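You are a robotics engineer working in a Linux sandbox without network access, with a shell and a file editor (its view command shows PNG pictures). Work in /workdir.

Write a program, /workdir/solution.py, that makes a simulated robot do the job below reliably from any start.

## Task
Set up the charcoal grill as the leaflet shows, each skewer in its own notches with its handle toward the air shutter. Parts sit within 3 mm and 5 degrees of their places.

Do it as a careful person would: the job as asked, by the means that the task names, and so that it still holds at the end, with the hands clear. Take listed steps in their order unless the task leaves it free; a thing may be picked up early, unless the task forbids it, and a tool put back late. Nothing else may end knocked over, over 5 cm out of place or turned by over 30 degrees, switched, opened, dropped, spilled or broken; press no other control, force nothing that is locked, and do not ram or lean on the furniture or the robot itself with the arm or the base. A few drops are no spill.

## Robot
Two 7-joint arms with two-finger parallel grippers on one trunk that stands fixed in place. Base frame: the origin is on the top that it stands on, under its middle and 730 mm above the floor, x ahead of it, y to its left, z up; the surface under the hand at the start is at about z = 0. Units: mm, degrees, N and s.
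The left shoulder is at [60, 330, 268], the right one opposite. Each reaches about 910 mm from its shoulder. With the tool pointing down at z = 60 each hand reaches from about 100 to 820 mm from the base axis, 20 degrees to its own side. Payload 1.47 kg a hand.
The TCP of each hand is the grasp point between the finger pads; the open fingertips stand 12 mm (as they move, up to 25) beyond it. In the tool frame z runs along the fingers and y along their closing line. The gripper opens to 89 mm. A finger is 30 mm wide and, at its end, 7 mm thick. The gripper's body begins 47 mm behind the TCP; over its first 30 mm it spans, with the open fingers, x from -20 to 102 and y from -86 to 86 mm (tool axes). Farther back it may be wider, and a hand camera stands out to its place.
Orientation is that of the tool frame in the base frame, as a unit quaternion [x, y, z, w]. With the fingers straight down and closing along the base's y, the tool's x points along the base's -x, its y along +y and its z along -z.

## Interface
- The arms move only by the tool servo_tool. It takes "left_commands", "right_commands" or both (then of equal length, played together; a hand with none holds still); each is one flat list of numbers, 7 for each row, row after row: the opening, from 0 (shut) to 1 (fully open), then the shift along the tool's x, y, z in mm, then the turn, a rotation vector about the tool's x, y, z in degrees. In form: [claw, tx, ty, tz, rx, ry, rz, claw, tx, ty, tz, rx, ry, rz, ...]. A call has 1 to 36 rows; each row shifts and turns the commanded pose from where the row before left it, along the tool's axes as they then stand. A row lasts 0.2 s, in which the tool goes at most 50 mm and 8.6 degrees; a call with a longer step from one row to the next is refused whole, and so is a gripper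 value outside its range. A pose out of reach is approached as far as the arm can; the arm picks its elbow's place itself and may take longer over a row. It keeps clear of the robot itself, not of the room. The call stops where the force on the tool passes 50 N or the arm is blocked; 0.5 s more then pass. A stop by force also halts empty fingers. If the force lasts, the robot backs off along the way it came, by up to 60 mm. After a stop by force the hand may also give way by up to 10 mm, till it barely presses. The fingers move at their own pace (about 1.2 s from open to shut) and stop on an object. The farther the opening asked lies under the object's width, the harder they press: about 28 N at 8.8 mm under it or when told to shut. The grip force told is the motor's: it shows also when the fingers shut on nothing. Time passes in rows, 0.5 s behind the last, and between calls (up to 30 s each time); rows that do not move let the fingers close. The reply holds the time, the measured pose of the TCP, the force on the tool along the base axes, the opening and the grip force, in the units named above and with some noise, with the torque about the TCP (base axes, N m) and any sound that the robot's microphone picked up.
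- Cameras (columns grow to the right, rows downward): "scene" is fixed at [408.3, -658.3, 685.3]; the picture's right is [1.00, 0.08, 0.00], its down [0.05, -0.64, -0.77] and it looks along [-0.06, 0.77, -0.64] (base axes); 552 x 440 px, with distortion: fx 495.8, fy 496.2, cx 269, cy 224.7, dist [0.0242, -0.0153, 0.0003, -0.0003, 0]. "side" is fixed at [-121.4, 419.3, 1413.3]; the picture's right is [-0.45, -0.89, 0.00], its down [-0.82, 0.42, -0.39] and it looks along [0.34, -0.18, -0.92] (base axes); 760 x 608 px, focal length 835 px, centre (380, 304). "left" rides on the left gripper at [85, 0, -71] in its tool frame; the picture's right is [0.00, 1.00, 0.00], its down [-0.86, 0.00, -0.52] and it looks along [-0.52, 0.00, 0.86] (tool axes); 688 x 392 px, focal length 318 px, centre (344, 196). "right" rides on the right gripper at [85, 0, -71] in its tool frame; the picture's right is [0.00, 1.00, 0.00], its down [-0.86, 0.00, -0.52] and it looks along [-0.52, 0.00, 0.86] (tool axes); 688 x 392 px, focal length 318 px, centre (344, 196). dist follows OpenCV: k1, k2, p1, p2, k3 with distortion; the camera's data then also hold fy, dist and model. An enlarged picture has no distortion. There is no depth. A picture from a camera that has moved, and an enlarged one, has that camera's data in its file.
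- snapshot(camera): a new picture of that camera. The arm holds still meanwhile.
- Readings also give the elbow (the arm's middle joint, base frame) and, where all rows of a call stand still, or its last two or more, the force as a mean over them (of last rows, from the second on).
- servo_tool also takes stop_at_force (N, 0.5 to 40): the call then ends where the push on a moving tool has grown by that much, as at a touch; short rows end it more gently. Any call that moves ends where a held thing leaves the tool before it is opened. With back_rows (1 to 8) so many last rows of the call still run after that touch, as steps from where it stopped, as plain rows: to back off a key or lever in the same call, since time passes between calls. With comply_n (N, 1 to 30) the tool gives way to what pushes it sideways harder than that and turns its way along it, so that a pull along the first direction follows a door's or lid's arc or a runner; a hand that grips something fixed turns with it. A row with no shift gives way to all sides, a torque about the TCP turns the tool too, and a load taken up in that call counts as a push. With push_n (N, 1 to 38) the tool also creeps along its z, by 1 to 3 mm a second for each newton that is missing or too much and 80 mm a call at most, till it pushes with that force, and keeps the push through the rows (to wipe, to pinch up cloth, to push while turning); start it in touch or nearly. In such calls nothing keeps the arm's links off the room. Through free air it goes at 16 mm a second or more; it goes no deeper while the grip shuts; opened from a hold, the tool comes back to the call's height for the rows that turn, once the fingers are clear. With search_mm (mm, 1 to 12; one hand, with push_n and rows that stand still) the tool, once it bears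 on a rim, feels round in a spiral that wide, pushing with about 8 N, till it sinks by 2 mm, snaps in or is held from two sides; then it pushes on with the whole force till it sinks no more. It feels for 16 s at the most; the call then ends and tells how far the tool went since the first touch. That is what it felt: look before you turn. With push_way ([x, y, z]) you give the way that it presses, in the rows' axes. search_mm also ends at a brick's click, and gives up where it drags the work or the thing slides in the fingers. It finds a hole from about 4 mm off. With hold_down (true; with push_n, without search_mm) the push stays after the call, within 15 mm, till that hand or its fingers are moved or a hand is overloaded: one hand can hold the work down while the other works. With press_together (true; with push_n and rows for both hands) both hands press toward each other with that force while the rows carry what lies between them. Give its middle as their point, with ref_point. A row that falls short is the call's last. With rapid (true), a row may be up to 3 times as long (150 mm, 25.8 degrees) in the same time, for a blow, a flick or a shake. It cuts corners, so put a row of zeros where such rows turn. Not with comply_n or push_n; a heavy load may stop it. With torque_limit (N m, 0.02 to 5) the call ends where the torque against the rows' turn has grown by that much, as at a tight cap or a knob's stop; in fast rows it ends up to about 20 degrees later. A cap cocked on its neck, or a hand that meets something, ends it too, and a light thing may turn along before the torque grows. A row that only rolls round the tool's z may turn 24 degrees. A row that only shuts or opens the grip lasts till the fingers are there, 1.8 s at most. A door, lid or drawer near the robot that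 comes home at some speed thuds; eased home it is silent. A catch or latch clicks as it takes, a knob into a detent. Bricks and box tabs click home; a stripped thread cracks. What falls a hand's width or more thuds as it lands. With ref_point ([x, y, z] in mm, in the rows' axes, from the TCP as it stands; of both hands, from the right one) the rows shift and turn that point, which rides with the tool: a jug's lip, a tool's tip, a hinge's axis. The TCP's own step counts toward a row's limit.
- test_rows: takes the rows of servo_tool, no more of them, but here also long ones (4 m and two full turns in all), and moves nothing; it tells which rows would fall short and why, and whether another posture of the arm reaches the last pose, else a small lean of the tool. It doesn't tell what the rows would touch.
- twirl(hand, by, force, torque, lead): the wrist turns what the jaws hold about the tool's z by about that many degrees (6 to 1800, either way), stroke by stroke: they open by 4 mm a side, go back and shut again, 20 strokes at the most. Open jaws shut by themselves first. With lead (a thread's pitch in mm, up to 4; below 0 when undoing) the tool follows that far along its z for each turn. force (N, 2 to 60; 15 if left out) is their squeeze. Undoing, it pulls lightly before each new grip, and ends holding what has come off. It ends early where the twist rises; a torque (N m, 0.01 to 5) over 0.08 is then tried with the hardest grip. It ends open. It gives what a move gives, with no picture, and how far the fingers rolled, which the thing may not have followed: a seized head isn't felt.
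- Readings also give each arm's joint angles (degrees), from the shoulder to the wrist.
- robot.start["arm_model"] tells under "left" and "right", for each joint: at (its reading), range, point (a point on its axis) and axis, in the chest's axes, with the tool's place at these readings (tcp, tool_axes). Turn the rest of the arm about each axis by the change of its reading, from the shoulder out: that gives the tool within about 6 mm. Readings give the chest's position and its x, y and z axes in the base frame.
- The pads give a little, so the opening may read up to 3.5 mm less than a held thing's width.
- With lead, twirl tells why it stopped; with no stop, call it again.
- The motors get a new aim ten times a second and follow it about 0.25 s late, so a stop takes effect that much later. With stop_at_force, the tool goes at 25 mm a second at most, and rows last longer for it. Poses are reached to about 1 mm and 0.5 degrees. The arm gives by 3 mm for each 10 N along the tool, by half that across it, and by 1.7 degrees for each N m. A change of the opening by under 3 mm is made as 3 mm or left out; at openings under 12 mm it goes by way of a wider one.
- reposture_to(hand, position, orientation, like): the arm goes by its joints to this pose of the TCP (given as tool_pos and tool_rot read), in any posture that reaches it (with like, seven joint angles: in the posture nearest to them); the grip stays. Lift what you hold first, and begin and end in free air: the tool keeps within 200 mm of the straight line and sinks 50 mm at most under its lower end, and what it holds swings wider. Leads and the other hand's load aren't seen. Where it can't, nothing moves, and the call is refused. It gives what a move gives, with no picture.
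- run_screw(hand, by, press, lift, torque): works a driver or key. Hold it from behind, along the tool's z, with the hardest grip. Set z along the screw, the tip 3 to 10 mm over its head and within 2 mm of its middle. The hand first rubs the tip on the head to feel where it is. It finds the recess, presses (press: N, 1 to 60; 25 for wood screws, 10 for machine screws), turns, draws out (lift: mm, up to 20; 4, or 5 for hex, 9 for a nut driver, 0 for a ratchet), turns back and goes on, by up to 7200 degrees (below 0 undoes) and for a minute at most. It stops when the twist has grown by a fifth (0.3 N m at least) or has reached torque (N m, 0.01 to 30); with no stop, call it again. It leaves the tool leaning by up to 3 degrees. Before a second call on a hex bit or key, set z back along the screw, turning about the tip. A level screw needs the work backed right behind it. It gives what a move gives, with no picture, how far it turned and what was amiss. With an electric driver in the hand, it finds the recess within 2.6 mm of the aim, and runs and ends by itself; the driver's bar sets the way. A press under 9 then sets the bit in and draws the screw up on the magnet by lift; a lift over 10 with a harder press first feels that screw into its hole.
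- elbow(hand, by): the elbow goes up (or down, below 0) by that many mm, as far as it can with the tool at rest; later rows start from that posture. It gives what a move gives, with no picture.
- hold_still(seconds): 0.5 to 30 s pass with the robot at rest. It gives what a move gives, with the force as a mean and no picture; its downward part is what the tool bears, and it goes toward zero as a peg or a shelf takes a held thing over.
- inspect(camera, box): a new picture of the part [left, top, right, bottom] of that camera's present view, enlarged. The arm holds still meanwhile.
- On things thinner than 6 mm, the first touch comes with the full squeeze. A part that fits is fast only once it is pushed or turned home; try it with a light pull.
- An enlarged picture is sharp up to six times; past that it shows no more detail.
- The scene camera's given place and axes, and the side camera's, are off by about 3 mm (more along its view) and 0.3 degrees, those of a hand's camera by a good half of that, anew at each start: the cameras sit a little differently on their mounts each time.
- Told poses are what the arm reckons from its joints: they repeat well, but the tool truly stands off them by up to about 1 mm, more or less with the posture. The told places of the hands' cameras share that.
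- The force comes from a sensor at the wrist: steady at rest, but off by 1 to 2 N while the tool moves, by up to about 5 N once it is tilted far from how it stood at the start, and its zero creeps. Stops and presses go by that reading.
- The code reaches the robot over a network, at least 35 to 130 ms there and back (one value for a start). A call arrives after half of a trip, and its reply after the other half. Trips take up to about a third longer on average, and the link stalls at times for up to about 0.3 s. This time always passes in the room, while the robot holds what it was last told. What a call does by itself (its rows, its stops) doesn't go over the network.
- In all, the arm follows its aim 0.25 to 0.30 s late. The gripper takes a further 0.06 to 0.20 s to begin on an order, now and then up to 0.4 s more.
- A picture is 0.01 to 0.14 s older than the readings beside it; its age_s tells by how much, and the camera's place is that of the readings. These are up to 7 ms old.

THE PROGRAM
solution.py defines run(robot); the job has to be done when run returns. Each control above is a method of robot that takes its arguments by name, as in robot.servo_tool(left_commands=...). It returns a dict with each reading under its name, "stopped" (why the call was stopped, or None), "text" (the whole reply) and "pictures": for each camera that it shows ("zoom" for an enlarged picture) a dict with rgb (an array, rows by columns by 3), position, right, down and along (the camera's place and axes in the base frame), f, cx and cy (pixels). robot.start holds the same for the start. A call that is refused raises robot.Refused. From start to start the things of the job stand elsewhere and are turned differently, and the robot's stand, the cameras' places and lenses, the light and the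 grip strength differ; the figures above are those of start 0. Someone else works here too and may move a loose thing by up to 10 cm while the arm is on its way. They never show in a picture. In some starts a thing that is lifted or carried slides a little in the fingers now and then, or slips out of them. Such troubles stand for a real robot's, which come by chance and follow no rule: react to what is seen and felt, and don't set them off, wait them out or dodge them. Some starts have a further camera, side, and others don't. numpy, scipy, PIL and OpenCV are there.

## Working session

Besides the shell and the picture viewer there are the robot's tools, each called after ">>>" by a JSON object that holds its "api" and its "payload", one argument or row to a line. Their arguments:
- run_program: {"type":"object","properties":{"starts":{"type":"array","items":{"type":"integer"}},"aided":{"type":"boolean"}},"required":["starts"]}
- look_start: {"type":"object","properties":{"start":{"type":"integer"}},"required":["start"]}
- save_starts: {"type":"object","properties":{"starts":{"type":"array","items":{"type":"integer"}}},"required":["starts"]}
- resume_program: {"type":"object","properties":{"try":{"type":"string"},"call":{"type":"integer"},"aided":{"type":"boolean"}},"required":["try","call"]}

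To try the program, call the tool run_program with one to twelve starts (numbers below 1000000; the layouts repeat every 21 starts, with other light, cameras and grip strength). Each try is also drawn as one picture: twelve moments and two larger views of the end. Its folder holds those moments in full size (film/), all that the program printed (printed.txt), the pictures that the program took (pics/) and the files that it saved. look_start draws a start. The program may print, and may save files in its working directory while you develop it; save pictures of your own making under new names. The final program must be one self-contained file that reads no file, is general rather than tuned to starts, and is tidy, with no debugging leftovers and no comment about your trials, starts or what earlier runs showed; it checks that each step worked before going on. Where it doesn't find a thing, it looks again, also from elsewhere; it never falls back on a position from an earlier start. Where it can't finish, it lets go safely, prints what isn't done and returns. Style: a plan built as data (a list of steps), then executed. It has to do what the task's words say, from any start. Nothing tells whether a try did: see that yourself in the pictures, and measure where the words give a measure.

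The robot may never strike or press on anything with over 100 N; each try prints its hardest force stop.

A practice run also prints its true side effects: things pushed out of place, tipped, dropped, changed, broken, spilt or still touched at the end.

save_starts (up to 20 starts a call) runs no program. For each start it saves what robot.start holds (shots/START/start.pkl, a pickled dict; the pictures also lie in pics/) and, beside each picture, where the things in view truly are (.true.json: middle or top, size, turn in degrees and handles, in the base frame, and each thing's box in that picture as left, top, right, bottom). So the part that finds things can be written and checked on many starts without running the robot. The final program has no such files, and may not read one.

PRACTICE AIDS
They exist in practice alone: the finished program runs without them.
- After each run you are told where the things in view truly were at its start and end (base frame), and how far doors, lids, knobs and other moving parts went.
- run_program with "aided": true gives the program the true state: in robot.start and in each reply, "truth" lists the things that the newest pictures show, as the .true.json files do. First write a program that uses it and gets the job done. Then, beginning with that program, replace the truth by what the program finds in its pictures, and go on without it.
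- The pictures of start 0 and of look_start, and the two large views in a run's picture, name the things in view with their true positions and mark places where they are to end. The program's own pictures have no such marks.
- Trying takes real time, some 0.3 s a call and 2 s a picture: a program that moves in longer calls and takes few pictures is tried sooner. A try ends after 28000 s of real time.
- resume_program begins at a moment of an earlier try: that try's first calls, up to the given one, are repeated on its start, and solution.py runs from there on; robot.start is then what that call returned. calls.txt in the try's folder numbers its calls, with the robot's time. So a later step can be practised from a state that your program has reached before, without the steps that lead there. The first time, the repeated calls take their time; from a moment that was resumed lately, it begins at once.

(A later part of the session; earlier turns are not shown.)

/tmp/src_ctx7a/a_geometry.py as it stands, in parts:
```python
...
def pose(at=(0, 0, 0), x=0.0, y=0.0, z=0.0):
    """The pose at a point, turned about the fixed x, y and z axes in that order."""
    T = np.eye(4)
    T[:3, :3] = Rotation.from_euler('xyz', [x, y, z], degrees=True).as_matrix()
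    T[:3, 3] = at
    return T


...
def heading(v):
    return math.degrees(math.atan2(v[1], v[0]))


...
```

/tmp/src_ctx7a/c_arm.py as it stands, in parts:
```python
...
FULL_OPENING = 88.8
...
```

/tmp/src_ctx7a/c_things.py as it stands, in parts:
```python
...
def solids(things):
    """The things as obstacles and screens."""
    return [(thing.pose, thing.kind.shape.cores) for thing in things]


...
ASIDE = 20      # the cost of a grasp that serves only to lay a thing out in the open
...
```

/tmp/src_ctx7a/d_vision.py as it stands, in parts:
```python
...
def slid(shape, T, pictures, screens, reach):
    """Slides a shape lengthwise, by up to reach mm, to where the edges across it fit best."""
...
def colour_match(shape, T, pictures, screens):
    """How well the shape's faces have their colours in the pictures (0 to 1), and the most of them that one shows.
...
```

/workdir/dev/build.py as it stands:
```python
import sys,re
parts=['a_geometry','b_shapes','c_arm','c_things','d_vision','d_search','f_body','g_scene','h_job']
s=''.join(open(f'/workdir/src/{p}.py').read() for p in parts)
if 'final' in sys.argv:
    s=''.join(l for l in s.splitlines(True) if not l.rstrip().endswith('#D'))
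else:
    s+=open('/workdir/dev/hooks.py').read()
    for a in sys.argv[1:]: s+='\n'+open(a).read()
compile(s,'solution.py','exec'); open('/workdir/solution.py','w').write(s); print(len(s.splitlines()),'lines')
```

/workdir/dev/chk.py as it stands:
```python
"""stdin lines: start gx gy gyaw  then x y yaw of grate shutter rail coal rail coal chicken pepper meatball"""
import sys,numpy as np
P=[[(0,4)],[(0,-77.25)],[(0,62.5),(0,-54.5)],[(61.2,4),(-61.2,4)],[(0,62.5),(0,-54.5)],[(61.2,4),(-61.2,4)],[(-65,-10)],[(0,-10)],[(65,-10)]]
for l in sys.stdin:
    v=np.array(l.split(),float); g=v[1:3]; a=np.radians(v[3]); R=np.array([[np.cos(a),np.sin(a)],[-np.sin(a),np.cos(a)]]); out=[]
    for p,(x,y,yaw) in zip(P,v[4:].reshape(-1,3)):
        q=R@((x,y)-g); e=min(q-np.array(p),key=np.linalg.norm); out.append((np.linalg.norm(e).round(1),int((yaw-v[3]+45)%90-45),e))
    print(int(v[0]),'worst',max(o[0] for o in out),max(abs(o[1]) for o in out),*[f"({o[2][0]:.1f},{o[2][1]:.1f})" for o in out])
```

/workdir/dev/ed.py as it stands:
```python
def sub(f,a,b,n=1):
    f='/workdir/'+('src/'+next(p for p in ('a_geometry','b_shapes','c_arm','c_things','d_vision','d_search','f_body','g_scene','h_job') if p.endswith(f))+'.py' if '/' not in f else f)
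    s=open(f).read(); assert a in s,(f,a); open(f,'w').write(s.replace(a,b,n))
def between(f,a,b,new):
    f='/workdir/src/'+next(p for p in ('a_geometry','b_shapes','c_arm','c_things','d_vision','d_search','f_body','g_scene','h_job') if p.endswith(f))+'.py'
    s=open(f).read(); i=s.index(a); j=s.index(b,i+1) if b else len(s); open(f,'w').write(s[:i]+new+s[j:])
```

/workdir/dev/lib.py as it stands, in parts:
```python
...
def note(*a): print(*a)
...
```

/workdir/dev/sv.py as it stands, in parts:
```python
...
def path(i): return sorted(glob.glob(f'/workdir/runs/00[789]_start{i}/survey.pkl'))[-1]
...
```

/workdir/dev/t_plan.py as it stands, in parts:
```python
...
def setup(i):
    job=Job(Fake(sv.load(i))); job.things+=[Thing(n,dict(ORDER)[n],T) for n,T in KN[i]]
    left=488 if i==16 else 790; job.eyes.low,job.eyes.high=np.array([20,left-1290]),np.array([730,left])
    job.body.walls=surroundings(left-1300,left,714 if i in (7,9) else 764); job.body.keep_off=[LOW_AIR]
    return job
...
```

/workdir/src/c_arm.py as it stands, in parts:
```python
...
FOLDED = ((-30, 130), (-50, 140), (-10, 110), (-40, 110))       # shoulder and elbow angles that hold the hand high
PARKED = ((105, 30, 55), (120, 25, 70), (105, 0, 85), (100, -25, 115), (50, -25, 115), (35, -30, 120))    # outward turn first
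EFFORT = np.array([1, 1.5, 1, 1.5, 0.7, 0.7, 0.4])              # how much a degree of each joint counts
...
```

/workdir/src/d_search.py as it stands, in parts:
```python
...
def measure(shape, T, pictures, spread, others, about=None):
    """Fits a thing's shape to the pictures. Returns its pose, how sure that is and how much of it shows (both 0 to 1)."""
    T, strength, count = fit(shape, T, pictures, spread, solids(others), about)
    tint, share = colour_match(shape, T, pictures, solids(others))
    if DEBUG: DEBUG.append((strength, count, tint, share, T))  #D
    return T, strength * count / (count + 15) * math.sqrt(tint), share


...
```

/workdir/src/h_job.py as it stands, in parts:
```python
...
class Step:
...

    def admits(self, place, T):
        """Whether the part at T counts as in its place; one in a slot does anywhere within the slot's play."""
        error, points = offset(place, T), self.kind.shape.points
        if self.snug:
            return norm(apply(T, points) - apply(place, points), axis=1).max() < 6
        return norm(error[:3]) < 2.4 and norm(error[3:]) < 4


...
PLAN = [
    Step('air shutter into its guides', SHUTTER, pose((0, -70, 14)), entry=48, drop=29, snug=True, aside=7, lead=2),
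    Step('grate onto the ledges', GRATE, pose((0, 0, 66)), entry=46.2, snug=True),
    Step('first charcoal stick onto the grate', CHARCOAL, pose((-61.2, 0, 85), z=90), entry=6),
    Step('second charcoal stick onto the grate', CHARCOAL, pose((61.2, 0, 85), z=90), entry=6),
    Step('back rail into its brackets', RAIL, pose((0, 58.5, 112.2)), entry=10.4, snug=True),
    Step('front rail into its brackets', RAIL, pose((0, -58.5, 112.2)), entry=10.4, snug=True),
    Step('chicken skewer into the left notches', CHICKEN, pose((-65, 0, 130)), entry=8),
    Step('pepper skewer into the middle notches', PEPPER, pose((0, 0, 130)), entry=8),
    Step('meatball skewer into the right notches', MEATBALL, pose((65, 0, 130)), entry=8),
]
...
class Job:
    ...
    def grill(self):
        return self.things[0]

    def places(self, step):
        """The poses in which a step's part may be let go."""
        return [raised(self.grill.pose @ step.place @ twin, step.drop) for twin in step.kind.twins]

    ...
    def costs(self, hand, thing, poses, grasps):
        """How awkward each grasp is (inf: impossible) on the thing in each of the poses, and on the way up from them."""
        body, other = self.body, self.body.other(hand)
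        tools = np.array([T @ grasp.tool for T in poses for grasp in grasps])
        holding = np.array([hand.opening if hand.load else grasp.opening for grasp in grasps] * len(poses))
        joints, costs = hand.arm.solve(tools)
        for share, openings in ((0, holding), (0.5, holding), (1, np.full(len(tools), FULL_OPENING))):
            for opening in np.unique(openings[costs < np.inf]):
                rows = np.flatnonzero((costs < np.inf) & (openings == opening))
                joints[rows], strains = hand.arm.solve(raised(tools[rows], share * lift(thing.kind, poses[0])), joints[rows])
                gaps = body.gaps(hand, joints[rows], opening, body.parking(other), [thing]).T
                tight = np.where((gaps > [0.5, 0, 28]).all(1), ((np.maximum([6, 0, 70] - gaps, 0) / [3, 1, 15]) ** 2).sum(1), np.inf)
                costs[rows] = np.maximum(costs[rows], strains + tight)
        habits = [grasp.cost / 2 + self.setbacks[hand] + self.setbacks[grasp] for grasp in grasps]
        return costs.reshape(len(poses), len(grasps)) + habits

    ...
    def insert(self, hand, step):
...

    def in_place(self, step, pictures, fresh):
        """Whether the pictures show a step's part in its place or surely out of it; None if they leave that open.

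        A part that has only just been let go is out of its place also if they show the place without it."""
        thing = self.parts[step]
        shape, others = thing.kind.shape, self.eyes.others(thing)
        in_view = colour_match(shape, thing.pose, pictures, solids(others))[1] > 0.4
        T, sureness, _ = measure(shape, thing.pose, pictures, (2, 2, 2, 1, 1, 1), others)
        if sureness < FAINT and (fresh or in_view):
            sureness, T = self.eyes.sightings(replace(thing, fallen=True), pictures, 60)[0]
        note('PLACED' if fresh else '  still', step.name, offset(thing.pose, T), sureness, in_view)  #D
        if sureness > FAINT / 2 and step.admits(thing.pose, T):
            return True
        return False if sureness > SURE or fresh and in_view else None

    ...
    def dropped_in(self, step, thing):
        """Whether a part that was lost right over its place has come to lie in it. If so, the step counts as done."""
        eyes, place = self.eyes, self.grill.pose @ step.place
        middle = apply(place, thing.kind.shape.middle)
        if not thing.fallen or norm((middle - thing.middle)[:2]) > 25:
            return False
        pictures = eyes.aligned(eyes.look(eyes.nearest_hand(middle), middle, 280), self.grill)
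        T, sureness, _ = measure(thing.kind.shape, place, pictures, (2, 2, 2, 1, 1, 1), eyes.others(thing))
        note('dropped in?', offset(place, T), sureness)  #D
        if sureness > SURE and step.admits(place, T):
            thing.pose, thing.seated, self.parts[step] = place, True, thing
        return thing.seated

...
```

```bash
cd /workdir; cp -r src /tmp/src_ctx8a; python3 - <<'E'
import sys; sys.path.insert(0,'/workdir/dev')
from ed import *
sub('arm','PARKED = ((105, 30, 55), (120, 25, 70), (105, 0, 85),','PARKED = ((120, 25, 70), (105, 0, 85),')
sub('job','''        for share, openings in ((0, holding), (0.5, holding), (1, np.full(len(tools), FULL_OPENING))):
            for opening in np.unique(openings[costs < np.inf]):''','''        for share in np.linspace(0, 1, 5):
            openings = holding if share < 1 else np.full(len(tools), FULL_OPENING)
            for opening in np.unique(openings[costs < np.inf]):''')
sub('job','''    def admits(self, place, T):
        """Whether the part at T counts as in its place; one in a slot does anywhere within the slot's play."""''','''    def admits(self, place, T, within=2.0):
        """Whether the part at T counts as in its place; one in a slot does anywhere within the slot's play."""''')
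sub('job','''        return norm(error[:3]) < 2.4 and norm(error[3:]) < 4''','''        return norm(error[:2]) < within and error[2] < 2.5 and norm(error[3:]) < 4''')
sub('job','''    def in_place(self, step, pictures, fresh):''','''    def gauge(self, thing, place, pictures):
        """Fits a part about its place; a stick or a skewer also further along its length. Returns its pose and the sureness."""
        shape, others = thing.kind.shape, self.eyes.others(thing)
        T, sureness, _ = measure(shape, place, pictures, (2, 2, 2, 1, 1, 1), others)
        if thing.kind.round:
            further, rival, _ = measure(shape, slid(shape, T, pictures, solids(others), 15), pictures, (2, 2, 2, 1, 1, 1), others)
            if rival > 1.2 * sureness:
                return further, rival
        return T, sureness

    def in_place(self, step, pictures, fresh):''')
sub('job','''        shape, others = thing.kind.shape, self.eyes.others(thing)
        in_view = colour_match(shape, thing.pose, pictures, solids(others))[1] > 0.4
        T, sureness, _ = measure(shape, thing.pose, pictures, (2, 2, 2, 1, 1, 1), others)
''','''        in_view = colour_match(thing.kind.shape, thing.pose, pictures, solids(self.eyes.others(thing)))[1] > 0.4
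        T, sureness = self.gauge(thing, thing.pose, pictures)
''')
sub('job','''step.admits(thing.pose, T):
            return True''','''step.admits(thing.pose, T, 2.0 if fresh else 2.7):
            return True''')
sub('job','''        T, sureness, _ = measure(thing.kind.shape, place, pictures, (2, 2, 2, 1, 1, 1), eyes.others(thing))
        note('dropped''','''        T, sureness = self.gauge(thing, place, pictures)
        note('dropped''')
sub('job','pose((-65, 0, 130))','pose((-65, -0.5, 130))'); sub('job','pose((0, 0, 130))','pose((0, -0.5, 130))'); sub('job','pose((65, 0, 130))','pose((65, -0.3, 130))')
E
python3 dev/build.py; cat dev/t_plan.py | head -30; (dev/py dev/t_sim.py 0 1 2 3 4 5 6 7 8 9 10 > /tmp/s1.txt 2>&1 & dev/py dev/t_sim.py 11 12 13 14 15 16 17 18 19 20 > /tmp/s2.txt 2>&1; wait); cat /tmp/s1.txt /tmp/s2.txt
```

```text
2142 lines
from t_find import *
class Fake:
    class Refused(Exception): pass
    def __init__(s,d): s.start=d['start']
KN=pickle.load(open('dev/known.pkl','rb'))
def setup(i):
    job=Job(Fake(sv.load(i))); job.things+=[Thing(n,dict(ORDER)[n],T) for n,T in KN[i]]
    left=488 if i==16 else 790; job.eyes.low,job.eyes.high=np.array([20,left-1290]),np.array([730,left])
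    job.body.walls=surroundings(left-1300,left,714 if i in (7,9) else 764); job.body.keep_off=[LOW_AIR]
    return job
def why(job,th,T):
    b=job.body
    for h in b.hands:
        rows=[]
        for k,g in enumerate(th.kind.grasps):
            q,st=h.arm.solve(T@g.tool); o=b.other(h)
            if st[0]==np.inf: continue
            obs={'table':[TABLE],'trunk':[TRUNK],'col':[h.arm.column,o.arm.column],'wall':b.walls,**{t.name:solids([t]) for t in job.things if t is not th}}
            P,r=hand_points(round(g.opening)); _,B,s=h.arm.link_spheres(q)
            f={n:clearance(ob,apply((T@g.tool)[None],P),r)[0] for n,ob in obs.items()}; l={n:clearance(ob,B,s)[0] for n,ob in obs.items() if n!='col'}
            ff,ll,_=b.gaps(h,q,g.opening,b.parking(o),[th])
            rows.append((-min(ff[0],ll[0]),h.name,k,st.round(1),ff.round(),ll.round(),{n:round(float(v)) for n,v in f.items() if v<2},{n:round(float(v)) for n,v in l.items() if v<0}))
        for r in sorted(rows,key=lambda r:r[0])[:2]: print('    ',*r[1:])
for i in map(int,sys.argv[1:]) if __name__=='__main__' else ():
    job=setup(i)
    out=[]; lib.note=lambda *a: out.append(a); t0=time.time(); s=f'{i:2d} '
    for step in PLAN:
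        th=next(t for t in job.things if t.kind is step.kind and not t.seated)
        try:
            for k in range(3):
0 done 9 calls 301 staged [] {} [] 22s
1 done 9 calls 317 staged ['pepp'] {} [] 23s
2 done 9 calls 323 staged ['air '] {} [] 24s
3 done 9 calls 296 staged [] {} [] 19s
4 done 9 calls 273 staged [] {} [] 17s
5 done 9 calls 291 staged [] {} [] 19s
6 done 9 calls 312 staged ['air '] {} [] 22s
7 done 9 calls 290 staged [] {} [] 19s
8 done 9 calls 318 staged ['air '] {} [] 24s
9 done 9 calls 278 staged [] {} [] 21s
10 done 9 calls 275 staged [] {} [] 20s
11 done 9 calls 310 staged ['air '] {} [] 25s
12 done 9 calls 312 staged ['air '] {} [] 24s
13 done 9 calls 313 staged ['air '] {} [] 24s
14 done 9 calls 317 staged ['air '] {} [] 21s
15 done 9 calls 270 staged [] {} [] 18s
16 done 9 calls 296 staged ['chic', 'meat'] {} [] 21s
17 done 9 calls 342 staged ['pepp'] {} [] 23s
18 done 9 calls 300 staged ['air '] {} [] 22s
19 done 9 calls 327 staged ['air '] {} [] 25s
20 done 9 calls 341 staged ['air ', 'pepp'] {} [] 30s
```

```bash
cd /workdir; cat > dev/t_put.py <<'E'
from t_plan import *
for i in range(21):
    job=setup(i); out=[]
    for step in PLAN:
        th=next(t for t in job.things if t.kind is step.kind and not t.seated)
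        g=[x for x in th.kind.grasps if not x.successors and x.cost<ASIDE]
        c=[job.costs(h,th,job.places(step),g).min() for h in job.body.hands]
        out.append('%4.1f/%4.1f'%tuple(c)); th.pose=job.grill.pose@step.place; th.seated=True
    print('%2d'%i,job.grill.pose[:2,3].round(),round(heading(job.grill.pose[:,0])),*out,sep='  ')
E
dev/py dev/t_put.py
```

```text
 0  [282. 135.]  -97   1.5/ 0.5   0.0/ 0.0   0.4/ 0.4   0.4/ 0.4   0.0/ 0.0   0.0/ 0.0   0.4/ 0.0   0.0/ 0.0   0.0/ 0.0
 1  [328. 239.]  -97   inf/ 0.5   0.0/ 0.0   0.4/ 0.4   0.4/ 0.4   0.0/ 0.0   0.0/ 0.0   0.3/ 2.4   0.2/ 0.0   0.0/ 0.0
 2  [253. 238.]  -77   1.4/ 0.9   0.2/ 0.0   1.2/ 0.8   0.4/ 0.4   0.0/ 0.0   0.2/ 0.3   1.7/ inf   0.8/ 1.6   0.0/ 0.0
 3  [295. 243.]  -94   inf/ 0.5   0.0/ 0.0   0.5/ 0.5   0.4/ 0.4   0.0/ 0.0   0.2/ 0.2   0.8/ 4.7   0.8/ 0.8   0.0/ 0.0
 4  [299. 267.]  -161   0.7/ 0.7   0.0/ 0.0   0.4/ 0.4   0.8/ 0.6   0.0/ 0.0   0.0/ 2.8   0.0/ 1.8   0.1/ 0.9   0.1/ 0.0
 5  [300. 256.]  -91   inf/ 0.5   0.0/ 0.0   0.5/ 0.8   0.4/ 0.4   0.0/ 0.0   0.2/ 0.3   0.8/ inf   0.7/ 0.8   0.0/ 0.0
 6  [261. 248.]  -92   inf/ 1.8   0.2/ 0.0   1.2/ 1.8   0.5/ 0.4   0.0/ 0.0   0.2/ 1.3   0.9/ inf   0.8/ 3.0   0.0/ 0.0
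 7  [248. 191.]  -99   inf/ 0.5   0.2/ 0.0   0.9/ 0.4   0.4/ 0.4   0.0/ 0.0   0.2/ 0.2   0.8/ 4.4   0.8/ 0.0   0.0/ 0.0
 8  [272. 190.]  -89   1.6/ 0.4   0.0/ 0.0   0.8/ 0.4   0.4/ 0.4   0.0/ 0.0   0.1/ 0.2   0.8/ 2.5   0.3/ 0.0   0.0/ 0.0
 9  [281. 184.]  -1   0.9/ 1.6   0.0/ 0.0   0.8/ 0.4   0.4/ 0.4   0.0/ 0.0   0.0/ 0.0   0.1/ 0.0   0.0/ 0.0   0.0/ 0.0
10  [255. 240.]  -107   inf/ 2.2   0.2/ 0.0   0.9/ 2.2   0.7/ 0.4   0.0/ 0.0   0.8/ 2.0   0.8/ 4.1   0.8/ 2.5   0.0/ 0.0
11  [272. 236.]  92   inf/ 0.7   0.2/ 0.0   0.4/ 0.4   0.9/ 0.8   0.2/ 0.9   0.0/ 0.0   0.3/ 0.0   1.1/ 0.0   0.0/ 0.0
12  [253. 183.]  178   0.8/ 1.8   0.1/ 0.0   0.4/ 0.4   0.8/ 0.4   0.0/ 0.0   0.0/ 0.0   0.0/ 0.8   0.1/ 1.6   0.1/ 0.0
13  [267. 246.]  -84   inf/ 0.8   0.2/ 0.0   1.0/ 0.8   0.4/ 0.4   0.0/ 0.0   0.2/ 0.6   0.9/ inf   0.8/ 1.9   0.0/ 0.0
14  [278. 257.]  -90   inf/ 1.0   0.2/ 0.0   1.0/ 1.2   0.4/ 0.4   0.0/ 0.0   0.2/ 1.1   0.8/ inf   0.8/ 1.9   0.0/ 0.0
15  [325. 187.]  173   0.5/ 1.5   0.0/ 0.0   0.4/ 0.4   0.5/ 0.4   0.0/ 0.0   0.0/ 0.0   0.0/ 1.1   0.0/ 1.3   0.0/ 0.0
16  [ 295. -177.]  -95   0.4/ 1.4   0.0/ 0.0   0.4/ 0.4   0.4/ 0.4   0.0/ 0.0   0.0/ 0.0   0.0/ 0.0   0.0/ 0.0   0.0/ 0.0
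17  [251. 143.]  -77   0.7/ 0.4   0.0/ 0.0   0.8/ 0.6   0.4/ 0.4   0.0/ 0.0   0.0/ 0.0   0.8/ 0.0   0.0/ 0.0   0.0/ 0.0
18  [257. 173.]  178   0.8/ 1.8   0.0/ 0.0   0.4/ 0.4   0.8/ 0.4   0.0/ 0.0   0.0/ 0.0   0.0/ 0.8   0.1/ 1.4   0.0/ 0.0
19  [331. 203.]  -5   0.7/ inf   0.0/ 0.0   0.5/ 0.4   0.4/ 0.4   0.0/ 0.0   0.0/ 0.0   0.0/ 0.0   0.0/ 0.0   0.0/ 0.0
20  [336. 152.]  89   1.5/ 0.8   0.0/ 0.0   0.4/ 0.4   0.4/ 0.4   0.0/ 0.0   0.0/ 0.0   0.1/ 0.0   0.5/ 0.0   0.0/ 0.0
```

>>> {"api": "run_program", "payload": {
  "starts": [157,140,141,142,143,144,145,146]
}}

```text
start 157: the program ran to its end; ended at 981 s after 572 calls; force stops 0; side effects: none; picture: runs/057_start157/film.png
truly, at the start (base frame, mm): clay table grill middle [251.0, 241.0, 62.0], turned -107.0 degrees; iron fire grate middle [190.0, 523.0, 16.0], turned 167.0 degrees; air shutter middle [577.0, -33.0, 4.0], turned 154.0 degrees; notched rail middle [351.0, 550.0, 20.0], turned -90.0 degrees; charcoal stick middle [561.0, -111.0, 13.0], turned -171.0 degrees; notched rail middle [457.0, 527.0, 12.0], turned -87.0 degrees; charcoal stick middle [452.0, -208.0, 13.0], turned 84.0 degrees; chicken skewer middle [555.0, 229.0, 13.0], turned 137.0 degrees; pepper skewer middle [177.0, -109.0, 17.0], turned -116.0 degrees; meatball skewer middle [288.0, -266.0, 13.0], turned -142.0 degrees; skewer plate middle [271.0, -57.0, 5.0], turned -88.0 degrees; shutter stand middle [445.0, 15.0, 20.0], turned -90.0 degrees
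truly, at the end (base frame, mm): clay table grill middle [251.0, 241.0, 62.0], turned -107.0 degrees; iron fire grate middle [255.0, 239.0, 82.0], turned 73.0 degrees; air shutter middle [176.0, 264.0, 60.0], turned -107.0 degrees; notched rail middle [311.0, 223.0, 124.0], turned -107.0 degrees; charcoal stick middle [273.0, 299.0, 84.0], turned -107.0 degrees; notched rail middle [199.0, 258.0, 124.0], turned 73.0 degrees; charcoal stick middle [237.0, 182.0, 84.0], turned -107.0 degrees; chicken skewer middle [261.0, 306.0, 129.0], turned -107.0 degrees; pepper skewer middle [241.0, 244.0, 129.0], turned -108.0 degrees; meatball skewer middle [223.0, 182.0, 129.0], turned -107.0 degrees; skewer plate middle [271.0, -57.0, 5.0], turned -88.0 degrees; shutter stand middle [445.0, 15.0, 20.0], turned -90.0 degrees
The grill is set up.

start 140: the program ran to its end; ended at 1080 s after 647 calls; force stops 0; side effects: none; picture: runs/057_start140/film.png
truly, at the start (base frame, mm): clay table grill middle [274.0, 257.0, 62.0], turned -90.0 degrees; iron fire grate middle [247.0, 591.0, 16.0], turned 71.0 degrees; air shutter middle [447.0, 216.0, 4.0], turned 73.0 degrees; notched rail middle [396.0, 551.0, 20.0], turned -86.0 degrees; charcoal stick middle [584.0, 136.0, 13.0], turned 168.0 degrees; notched rail middle [444.0, 554.0, 20.0], turned -86.0 degrees; charcoal stick middle [544.0, -112.0, 13.0], turned 99.0 degrees; chicken skewer middle [176.0, 53.0, 13.0], turned 94.0 degrees; pepper skewer middle [414.0, -162.0, 13.0], turned 169.0 degrees; meatball skewer middle [164.0, -62.0, 19.0], turned 132.0 degrees; shutter stand middle [445.0, 15.0, 20.0], turned -90.0 degrees; skewer plate middle [255.0, -92.0, 5.0], turned -89.0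 degrees; leaflet middle [626.0, 519.0, 133.0], turned -84.0 degrees; rail holder middle [420.0, 552.0, 9.0], turned -86.0 degrees
truly, at the end (base frame, mm): clay table grill middle [274.0, 257.0, 62.0], turned -90.0 degrees; iron fire grate middle [279.0, 258.0, 82.0], turned -90.0 degrees; air shutter middle [197.0, 256.0, 60.0], turned -90.0 degrees; notched rail middle [337.0, 257.0, 124.0], turned -90.0 degrees; charcoal stick middle [278.0, 317.0, 84.0], turned 90.0 degrees; notched rail middle [220.0, 257.0, 124.0], turned -90.0 degrees; charcoal stick middle [278.0, 195.0, 84.0], turned 90.0 degrees; chicken skewer middle [264.0, 322.0, 129.0], turned -90.0 degrees; pepper skewer middle [265.0, 257.0, 129.0], turned -90.0 degrees; meatball skewer middle [266.0, 191.0, 129.0], turned -90.0 degrees; shutter stand middle [445.0, 15.0, 20.0], turned -90.0 degrees; skewer plate middle [255.0, -92.0, 5.0], turned -89.0 degrees
pepper skewer into the middle notches: the pepper skewer has been moved
The grill is set up.

start 141: the program ran to its end; ended at 999 s after 606 calls; force stops 0; side effects: none; picture: runs/057_start141/film.png
truly, at the start (base frame, mm): clay table grill middle [325.0, 191.0, 62.0], turned 173.0 degrees; iron fire grate middle [219.0, 480.0, 16.0], turned 93.0 degrees; air shutter middle [622.0, 47.0, 4.0], turned 136.0 degrees; notched rail middle [457.0, 477.0, 12.0], turned -92.0 degrees; charcoal stick middle [412.0, -206.0, 13.0], turned -86.0 degrees; notched rail middle [394.0, 443.0, 20.0], turned -94.0 degrees; charcoal stick middle [625.0, -196.0, 13.0], turned 43.0 degrees; chicken skewer middle [204.0, -108.0, 21.0], turned 38.0 degrees; pepper skewer middle [261.0, 32.0, 13.0], turned 72.0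 degrees; meatball skewer middle [262.0, -308.0, 13.0], turned 82.0 degrees; shutter stand middle [445.0, -85.0, 20.0], turned -90.0 degrees; skewer plate middle [247.0, -147.0, 5.0], turned -100.0 degrees; leaflet middle [626.0, 392.0, 133.0], turned -90.0 degrees; rail holder middle [370.0, 445.0, 9.0], turned -94.0 degrees
truly, at the end (base frame, mm): clay table grill middle [325.0, 191.0, 62.0], turned 173.0 degrees; iron fire grate middle [324.0, 186.0, 82.0], turned -7.0 degrees; air shutter middle [333.0, 268.0, 60.0], turned 173.0 degrees; notched rail middle [330.0, 245.0, 124.0], turned -6.0 degrees; charcoal stick middle [385.0, 180.0, 84.0], turned -7.0 degrees; notched rail middle [317.0, 129.0, 124.0], turned 173.0 degrees; charcoal stick middle [263.0, 194.0, 84.0], turned -6.0 degrees; chicken skewer middle [390.0, 194.0, 129.0], turned 174.0 degrees; pepper skewer middle [325.0, 201.0, 129.0], turned 173.0 degrees; meatball skewer middle [261.0, 209.0, 129.0], turned 173.0 degrees; rail holder middle [369.0, 445.0, 9.0], turned -94.0 degrees
The grill is set up.

start 142: the program ran to its end; ended at 1250 s after 743 calls; force stops 0; side effects: none; picture: runs/057_start142/film.png
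truly, at the start (base frame, mm): clay table grill middle [291.0, -177.0, 62.0], turned -95.0 degrees; iron fire grate middle [153.0, 145.0, 16.0], turned -15.0 degrees; air shutter middle [523.0, -197.0, 4.0], turned -53.0 degrees; notched rail middle [468.0, 27.0, 12.0], turned 88.0 degrees; charcoal stick middle [499.0, -523.0, 13.0], turned 139.0 degrees; notched rail middle [131.0, -160.0, 12.0], turned -84.0 degrees; charcoal stick middle [628.0, -302.0, 13.0], turned -98.0 degrees; chicken skewer middle [150.0, -447.0, 13.0], turned -97.0 degrees; pepper skewer middle [257.0, -586.0, 19.0], turned -136.0 degrees; meatball skewer middle [273.0, -370.0, 21.0], turned 90.0 degrees; rail holder middle [375.0, 150.0, 9.0], turned -90.0 degrees; leaflet middle [635.0, 84.0, 133.0], turned -92.0 degrees; shutter stand middle [445.0, -385.0, 20.0], turned -90.0 degrees
truly, at the end (base frame, mm): clay table grill middle [291.0, -177.0, 62.0], turned -95.0 degrees; iron fire grate middle [295.0, -178.0, 82.0], turned 85.0 degrees; air shutter middle [214.0, -171.0, 60.0], turned -95.0 degrees; notched rail middle [236.0, -172.0, 124.0], turned -95.0 degrees; charcoal stick middle [291.0, -237.0, 84.0], turned -94.0 degrees; notched rail middle [354.0, -182.0, 124.0], turned -95.0 degrees; charcoal stick middle [300.0, -116.0, 84.0], turned -94.0 degrees; chicken skewer middle [285.0, -111.0, 129.0], turned -95.0 degrees; pepper skewer middle [280.0, -176.0, 129.0], turned -95.0 degrees; meatball skewer middle [276.0, -241.0, 129.0], turned -95.0 degrees; shutter stand middle [445.0, -385.0, 20.0], turned -90.0 degrees; skewer plate middle [295.0, -460.0, 5.0], turned -90.0 degrees
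second charcoal stick onto the grate: the charcoal stick slipped out of the fingers
pepper skewer into the middle notches: the pepper skewer slipped out of the fingers
The grill is set up.

start 143: the program ran to its end; ended at 1235 s after 728 calls; force stops 0; side effects: none; picture: runs/057_start143/film.png
truly, at the start (base frame, mm): clay table grill middle [247.0, 142.0, 62.0], turned -77.0 degrees; iron fire grate middle [206.0, 469.0, 16.0], turned 88.0 degrees; air shutter middle [452.0, 221.0, 4.0], turned -124.0 degrees; notched rail middle [470.0, 550.0, 12.0], turned -95.0 degrees; charcoal stick middle [422.0, 58.0, 13.0], turned -93.0 degrees; notched rail middle [383.0, 493.0, 20.0], turned -92.0 degrees; charcoal stick middle [527.0, 1.0, 13.0], turned 168.0 degrees; chicken skewer middle [257.0, -186.0, 21.0], turned -66.0 degrees; pepper skewer middle [522.0, -289.0, 13.0], turned 98.0 degrees; meatball skewer middle [272.0, -107.0, 21.0], turned -79.0 degrees; shutter stand middle [445.0, -85.0, 20.0], turned -90.0 degrees; skewer plate middle [299.0, -170.0, 5.0], turned -79.0 degrees; leaflet middle [612.0, 455.0, 133.0], turned -91.0 degrees; rail holder middle [359.0, 494.0, 9.0], turned -92.0 degrees
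truly, at the end (base frame, mm): clay table grill middle [247.0, 142.0, 62.0], turned -77.0 degrees; iron fire grate middle [251.0, 142.0, 82.0], turned 102.0 degrees; air shutter middle [171.0, 125.0, 60.0], turned -77.0 degrees; notched rail middle [194.0, 130.0, 124.0], turned 103.0 degrees; charcoal stick middle [238.0, 203.0, 84.0], turned 102.0 degrees; notched rail middle [307.0, 156.0, 124.0], turned -77.0 degrees; charcoal stick middle [264.0, 83.0, 84.0], turned 102.0 degrees; chicken skewer middle [224.0, 203.0, 129.0], turned -77.0 degrees; pepper skewer middle [238.0, 140.0, 129.0], turned -77.0 degrees; meatball skewer middle [252.0, 76.0, 129.0], turned -77.0 degrees; skewer plate middle [299.0, -170.0, 5.0], turned -79.0 degrees; shutter stand middle [445.0, -85.0, 20.0], turned -90.0 degrees
pepper skewer into the middle notches: the pepper skewer has slid in the fingers
pepper skewer into the middle notches: the pepper skewer has slid in the fingers
The grill is set up.

start 144: the program ran to its end; ended at 1038 s after 621 calls; force stops 0; side effects: none; picture: runs/057_start144/film.png
truly, at the start (base frame, mm): clay table grill middle [257.0, 177.0, 62.0], turned 178.0 degrees; iron fire grate middle [156.0, 553.0, 16.0], turned 49.0 degrees; air shutter middle [315.0, 0.0, 13.0], turned 134.0 degrees; notched rail middle [452.0, 495.0, 12.0], turned -91.0 degrees; charcoal stick middle [420.0, -106.0, 13.0], turned -16.0 degrees; notched rail middle [362.0, 491.0, 20.0], turned -92.0 degrees; charcoal stick middle [512.0, 161.0, 13.0], turned 149.0 degrees; chicken skewer middle [479.0, -244.0, 13.0], turned 37.0 degrees; pepper skewer middle [214.0, -77.0, 21.0], turned -156.0 degrees; meatball skewer middle [229.0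, -207.0, 13.0], turned -89.0 degrees; shutter stand middle [445.0, 15.0, 20.0], turned -90.0 degrees; skewer plate middle [276.0, -64.0, 5.0], turned -91.0 degrees
truly, at the end (base frame, mm): clay table grill middle [257.0, 177.0, 62.0], turned 178.0 degrees; iron fire grate middle [257.0, 173.0, 82.0], turned 178.0 degrees; air shutter middle [259.0, 255.0, 60.0], turned 178.0 degrees; notched rail middle [259.0, 232.0, 124.0], turned 178.0 degrees; charcoal stick middle [194.0, 175.0, 84.0], turned -2.0 degrees; notched rail middle [256.0, 115.0, 124.0], turned -2.0 degrees; charcoal stick middle [318.0, 171.0, 84.0], turned 178.0 degrees; chicken skewer middle [322.0, 184.0, 129.0], turned 178.0 degrees; pepper skewer middle [258.0, 187.0, 129.0], turned 178.0 degrees; meatball skewer middle [192.0, 190.0, 129.0], turned 178.0 degrees; shutter stand middle [445.0, 15.0, 20.0], turned -90.0 degrees; skewer plate middle [276.0, -64.0, 5.0], turned -91.0 degrees; rail holder middle [338.0, 492.0, 9.0], turned -92.0 degrees
The grill is set up.

start 145: the program ran to its end; ended at 1090 s after 651 calls; force stops 0; side effects: none; picture: runs/057_start145/film.png
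truly, at the start (base frame, mm): clay table grill middle [331.0, 199.0, 62.0], turned -5.0 degrees; iron fire grate middle [164.0, 621.0, 16.0], turned 42.0 degrees; air shutter middle [548.0, -44.0, 4.0], turned -180.0 degrees; notched rail middle [424.0, 561.0, 12.0], turned -86.0 degrees; charcoal stick middle [406.0, -101.0, 13.0], turned -88.0 degrees; notched rail middle [373.0, 553.0, 20.0], turned -89.0 degrees; charcoal stick middle [537.0, -152.0, 13.0], turned 17.0 degrees; chicken skewer middle [151.0, -69.0, 21.0], turned -82.0 degrees; pepper skewer middle [328.0, -231.0, 13.0], turned 155.0 degrees; meatball skewer middle [229.0, 37.0, 21.0], turned 97.0 degrees; shutter stand middle [479.0, 1.0, 20.0], turned -88.0 degrees; skewer plate middle [219.0, -54.0, 5.0], turned -89.0 degrees; leaflet middle [624.0, 410.0, 133.0], turned -89.0 degrees
truly, at the end (base frame, mm): clay table grill middle [331.0, 199.0, 62.0], turned -5.0 degrees; iron fire grate middle [332.0, 203.0, 82.0], turned -5.0 degrees; air shutter middle [324.0, 121.0, 60.0], turned -5.0 degrees; notched rail middle [326.0, 145.0, 124.0], turned -5.0 degrees; charcoal stick middle [270.0, 208.0, 84.0], turned -5.0 degrees; notched rail middle [336.0, 261.0, 124.0], turned -5.0 degrees; charcoal stick middle [392.0, 198.0, 84.0], turned -5.0 degrees; chicken skewer middle [265.0, 195.0, 129.0], turned -5.0 degrees; pepper skewer middle [330.0, 189.0, 129.0], turned -5.0 degrees; meatball skewer middle [394.0, 183.0, 129.0], turned -5.0 degrees; shutter stand middle [478.0, 1.0, 20.0], turned -88.0 degrees; leaflet middle [624.0, 410.0, 133.0], turned -89.0 degrees; skewer plate middle [219.0, -54.0, 5.0], turned -89.0 degrees
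The grill is set up.

start 146: the program ran to its end; ended at 1341 s after 788 calls; force stops 0; side effects: none; picture: runs/057_start146/film.png
truly, at the start (base frame, mm): clay table grill middle [340.0, 152.0, 62.0], turned 89.0 degrees; iron fire grate middle [193.0, 498.0, 16.0], turned 98.0 degrees; air shutter middle [165.0, 203.0, 4.0], turned 168.0 degrees; notched rail middle [333.0, 448.0, 20.0], turned -88.0 degrees; charcoal stick middle [444.0, -340.0, 13.0], turned -78.0 degrees; notched rail middle [381.0, 450.0, 20.0], turned -88.0 degrees; charcoal stick middle [458.0, -195.0, 13.0], turned -98.0 degrees; chicken skewer middle [200.0, -164.0, 21.0], turned -102.0 degrees; pepper skewer middle [197.0, -320.0, 13.0], turned 28.0 degrees; meatball skewer middle [544.0, -142.0, 13.0], turned -173.0 degrees; shutter stand middle [445.0, -85.0, 20.0], turned -90.0 degrees; skewer plate middle [265.0, -199.0, 5.0], turned -118.0 degrees
truly, at the end (base frame, mm): clay table grill middle [340.0, 152.0, 62.0], turned 89.0 degrees; iron fire grate middle [337.0, 152.0, 82.0], turned 90.0 degrees; air shutter middle [417.0, 152.0, 60.0], turned 89.0 degrees; notched rail middle [277.0, 152.0, 124.0], turned -91.0 degrees; charcoal stick middle [336.0, 213.0, 84.0], turned 90.0 degrees; notched rail middle [394.0, 151.0, 124.0], turned -91.0 degrees; charcoal stick middle [335.0, 90.0, 84.0], turned -91.0 degrees; chicken skewer middle [351.0, 87.0, 129.0], turned 89.0 degrees; pepper skewer middle [351.0, 151.0, 129.0], turned 180.0 degrees; meatball skewer middle [351.0, 217.0, 129.0], turned 89.0 degrees; leaflet middle [594.0, 461.0, 133.0], turned -91.0 degrees; rail holder middle [355.0, 449.0, 9.0], turned -88.0 degrees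; shutter stand middle [445.0, -85.0, 20.0], turned -90.0 degrees
air shutter into its guides: the right arm has no free way
chicken skewer into the left notches: the chicken skewer is not in its place
pepper skewer into the middle notches: the pepper skewer has slid in the fingers
The grill is set up.
```

```bash
cd /workdir; cat > /tmp/e.txt <<'E'
157 251 241 -107 255 239 73 176 264 -107 311 223 -107 273 299 -107 199 258 73 237 182 -107 261 306 -107 241 244 -108 223 182 -107
140 274 257 -90 279 258 -90 197 256 -90 337 257 -90 278 317 90 220 257 -90 278 195 90 264 322 -90 265 257 -90 266 191 -90
141 325 191 173 324 186 -7 333 268 173 330 245 -6 385 180 -7 317 129 173 263 194 -6 390 194 174 325 201 173 261 209 173
142 291 -177 -95 295 -178 85 214 -171 -95 236 -172 -95 291 -237 -94 354 -182 -95 300 -116 -94 285 -111 -95 280 -176 -95 276 -241 -95
143 247 142 -77 251 142 102 171 125 -77 194 130 103 238 203 102 307 156 -77 264 83 102 224 203 -77 238 140 -77 252 76 -77
144 257 177 178 257 173 178 259 255 178 259 232 178 194 175 -2 256 115 -2 318 171 178 322 184 178 258 187 178 192 190 178
145 331 199 -5 332 203 -5 324 121 -5 326 145 -5 270 208 -5 336 261 -5 392 198 -5 265 195 -5 330 189 -5 394 183 -5
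146 340 152 89 337 152 90 417 152 89 277 152 -91 336 213 90 394 151 -91 335 90 -91 351 87 89 351 151 180 351 217 89
E
cat /tmp/e.txt >> dev/ends.txt; python3 dev/chk.py < /tmp/e.txt; grep -n "TROUBLE\|PLACED.*skewer\|choose\|stage" runs/057_start146/log.txt | cut -c1-170; grep -c "would meet" runs/057*/replies.txt; grep -h cpu runs/057*/log.txt
```

```text
157 worst 1.2 1 (0.7,0.4) (-0.1,-1.2) (-0.3,0.1) (-0.7,0.1) (-1.1,-0.2) (-0.7,-0.1) (-0.1,0.6) (0.1,-0.4) (-0.4,0.5)
140 worst 2.2 0 (-1.0,1.0) (1.0,0.2) (0.0,0.5) (1.2,0.0) (-0.0,0.5) (0.8,-0.0) (0.0,0.0) (-0.0,1.0) (1.0,2.0)
141 worst 1.6 1 (0.4,1.1) (1.4,-0.2) (1.6,0.3) (0.3,-0.4) (0.4,0.0) (0.7,0.6) (0.9,-0.9) (1.2,0.1) (0.7,-0.1)
142 worst 1.9 1 (0.6,0.1) (0.7,0.0) (-0.2,-0.7) (-1.4,1.2) (-0.5,0.7) (-0.4,-0.4) (-0.2,-1.7) (-0.0,-1.0) (0.1,0.6)
143 worst 1.4 1 (0.9,-0.1) (-0.5,-0.6) (-0.2,0.2) (-0.3,1.0) (-0.1,-0.9) (0.1,-0.7) (0.4,1.3) (-0.1,0.8) (0.4,0.0)
144 worst 1.7 0 (-0.1,-0.0) (0.7,-0.8) (-0.1,-0.5) (1.7,0.2) (-1.2,-0.5) (0.0,-0.1) (0.3,0.7) (-0.7,-0.0) (0.4,-0.7)
145 worst 1.1 0 (0.6,0.1) (-0.2,-1.1) (-0.3,0.3) (-0.4,-0.4) (-0.4,-0.3) (-0.3,0.3) (-0.4,0.3) (-0.1,-0.0) (-0.8,-0.4)
146 worst 2.1 1 (-0.1,-1.0) (1.3,0.3) (-1.1,0.5) (-0.3,1.1) (-0.1,0.5) (-0.9,-0.1) (0.2,-2.1) (-0.8,-1.0) (0.2,0.1)
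18:[86 181s] choose air shutter left 0 0 cost inf pick [10.8 10.6] put [0.8 0.8]
19:[86 181s] stage right 51 [501.89  50.     1.4 ] 21.78
20:[86 181s] TROUBLE the right arm has no free way
23:[115 238s] choose air shutter left 0 0 cost inf pick [10.8 12.6] put [1.5 1.5]
24:[115 238s] stage left 39 [580.  112.    1.4] 23.46
33:[167 336s] choose air shutter left 0 0 cost 1.6 pick [0.1 1.4] put [1.5 1.5]
48:[215 411s] choose grate left 7 0 cost 0.4 pick [0.2 inf] put [0. 0.]
63:[270 505s] choose charcoal stick left 5 0 cost 0.4 pick [0. 0.] put [0.4 0.4]
79:[329 602s] choose charcoal stick right 5 0 cost 0.4 pick [0.8 0. ] put [0.4 0.4]
96:[381 687s] choose rail left 0 0 cost 0.8 pick [0.8 2. ] put [0. 0.]
115:[426 757s] choose rail left 5 0 cost 1.1 pick [1.1 3.1] put [0. 0.]
137:[475 833s] choose chicken skewer left 2 0 cost 1.0 pick [0.2 0.9] put [0.1 0. ]
149:[511 891s] PLACED chicken skewer into the left notches [-0.55  2.27 -0.16 -0.1  -0.11  0.5 ] 0.33 True
150:[518 903s] PLACED chicken skewer into the left notches [-0.46  1.97 -0.69 -0.02 -0.04  0.55] 0.33 True
151:[532 927s] PLACED chicken skewer into the left notches [-0.52  1.96 -0.29  0.06  0.04  0.55] 0.3 True
160:[552 965s] choose chicken skewer right 0 0 cost 0.6 pick [0.7 0.6] put [0.1 0. ]
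172:[606 1053s] PLACED chicken skewer into the left notches [ 0.19 -0.55 -0.45 -0.07 -0.06 -0.04] 0.39 True
180:[618 1071s] choose pepper skewer left 0 0 cost inf pick [16.8 10.5] put [0.5 0. ]
181:[618 1071s] stage right 72 [180.  68.  13.] 20.67
187:[633 1097s] TROUBLE the pepper skewer has slid in the fingers
190:[649 1129s] choose pepper skewer right 0 0 cost 2.1 pick [10.2  1.1] put [0.5 1. ]
202:[694 1200s] PLACED pepper skewer into the middle notches [-0.31 -0.39 -0.67 -0.16 -0.18  0.08] 0.38 True
211:[706 1224s] choose meatball skewer right 0 0 cost 0.0 pick [0. 0.] put [0. 0.]
229:[788 1340s] PLACED meatball skewer into the right notches [ 0.24  0.89 -0.5  -0.11  0.02  0.03] 0.37 True
runs/057_start140/replies.txt:0
runs/057_start141/replies.txt:0
runs/057_start142/replies.txt:0
runs/057_start143/replies.txt:0
runs/057_start144/replies.txt:0
runs/057_start145/replies.txt:0
runs/057_start146/replies.txt:0
runs/057_start157/replies.txt:0
[647 1080s] cpu 147.87
[606 999s] cpu 125.08
[743 1250s] cpu 171.61
[728 1235s] cpu 135.35
[621 1038s] cpu 125.68
[651 1090s] cpu 125.54
[788 1340s] cpu 171.36
[572 981s] cpu 133.3
```

View /workdir/runs/057_start146/film.png

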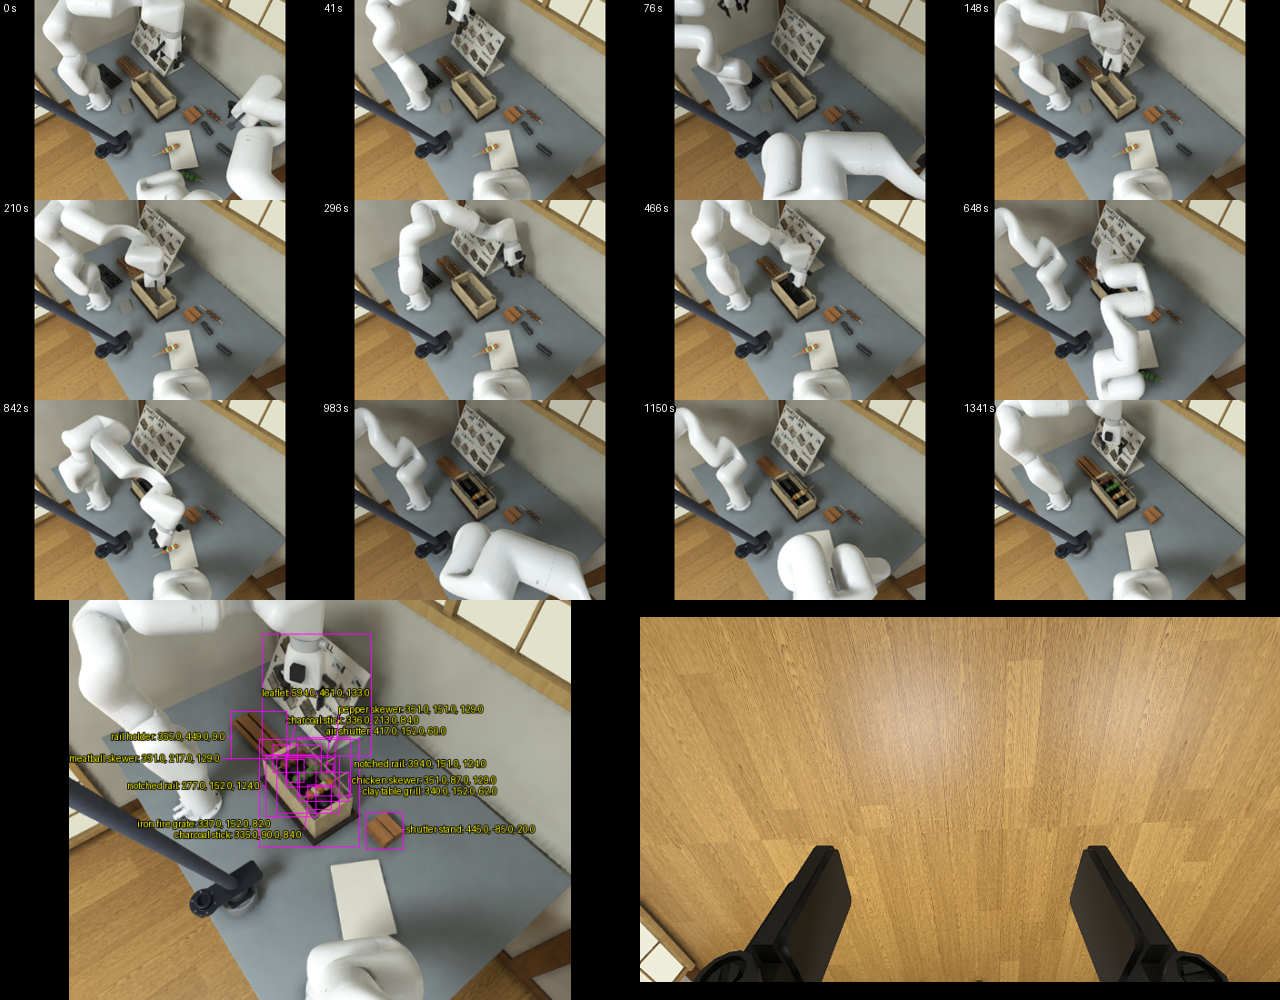

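```bash
cd /workdir; grep -B7 "TROUBLE" runs/057_start143/log.txt | cut -c1-170; sed -n 180,187p runs/057_start146/log.txt | cut -c1-170; grep -B4 TROUBLE runs/057_start142/log.txt | cut -c1-170
```

```text
[448 770s] choose pepper skewer right 15 0 cost 20.0 pick [10.9 10. ] put [0. 0.]
[448 770s] stage right 15 [580.  28.  13.] 20.01
[451 778s] from above [-0.08  0.33  0.1   0.21  0.    0.02]
[455 787s] before grasp [-0.25 -0.62 -0.16  0.72 -0.   -0.04] 0.23
[457 790s] at grasp [-0.18 -0.04  0.26 -0.15  0.05  0.48] [-1.3  0.4  0.1]
[460 794s] squeeze [24.4, 24.7] 3.3
[463 797s] in hand [-0. -0. -0.] [ 0.   -0.75  0.17] 0.0 0.01 [-1.1  0.2 -0.6]
[463 797s] TROUBLE the pepper skewer has slid in the fingers
--
[479 829s] choose pepper skewer right 16 0 cost 22.5 pick [10.2 11. ] put [0. 1.]
[479 829s] stage left 72 [500.  68.  13.] 20.4
[489 850s] from above [ 0.44 -1.24  0.29 -1.11 -0.   -0.06]
[493 860s] before grasp [-0.02 -0.11  0.05  0.12 -0.    0.04] 0.37
[498 865s] at grasp [ 0.16  0.92 -0.53  0.25 -0.03  0.23] [-0.4  0.2 -0.3]
[501 869s] squeeze [24.8, 25.2] 3.3
[504 872s] in hand [0. 0. 0.] [ 0.16 -0.53 -0.04] 0.0 0.0 [-0.3  0.3 -0.4]
[504 872s] TROUBLE the pepper skewer has slid in the fingers
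[618 1071s] choose pepper skewer left 0 0 cost inf pick [16.8 10.5] put [0.5 0. ]
[618 1071s] stage right 72 [180.  68.  13.] 20.67
[621 1078s] from above [ 0.03  0.26 -0.06 -0.27 -0.   -0.05]
[625 1087s] before grasp [ 0.04 -0.91  0.37 -1.12 -0.    0.02] 0.33
[627 1090s] at grasp [-0.39  0.5  -0.06 -0.4   0.09  0.02] [-0.2  0.7  0.6]
[630 1094s] squeeze [22.0, 22.4] 3.1
[633 1097s] in hand [ 0.  0. -0.] [-0.3   0.02  0.09] 0.0 0.0 [ 0.   0.6 -0.1]
[633 1097s] TROUBLE the pepper skewer has slid in the fingers
[232 430s] at grasp [ 0.48 -0.09 -0.61 -0.04  0.09  0.07] [0.  0.1 0. ]
[235 434s] squeeze [20.4, 20.4] 26.0
[236 436s] STOPPED servo_tool stopped in row 6 (right hand): the held thing left the tool; the commanded pose is now the measured one
[238 438s] squeeze [16.5, 16.8] 0.0
[238 438s] TROUBLE the charcoal stick slipped out of the fingers
--
[492 872s] at grasp [ 0.02 -0.55 -0.41 -0.12 -0.13  0.03] [ 0.3  0.1 -0.1]
[495 875s] squeeze [17.1, 17.5] 3.3
[496 877s] STOPPED servo_tool stopped in row 6 (right hand): the held thing left the tool; the commanded pose is now the measured one
[498 879s] squeeze [16.2, 15.8] 0.0
[498 879s] TROUBLE the pepper skewer slipped out of the fingers
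```

```bash
cd /workdir; dev/py dev/ov.py 057_start143 455 463 493 504 057_start146 625 633
```

```text
(no output)
```

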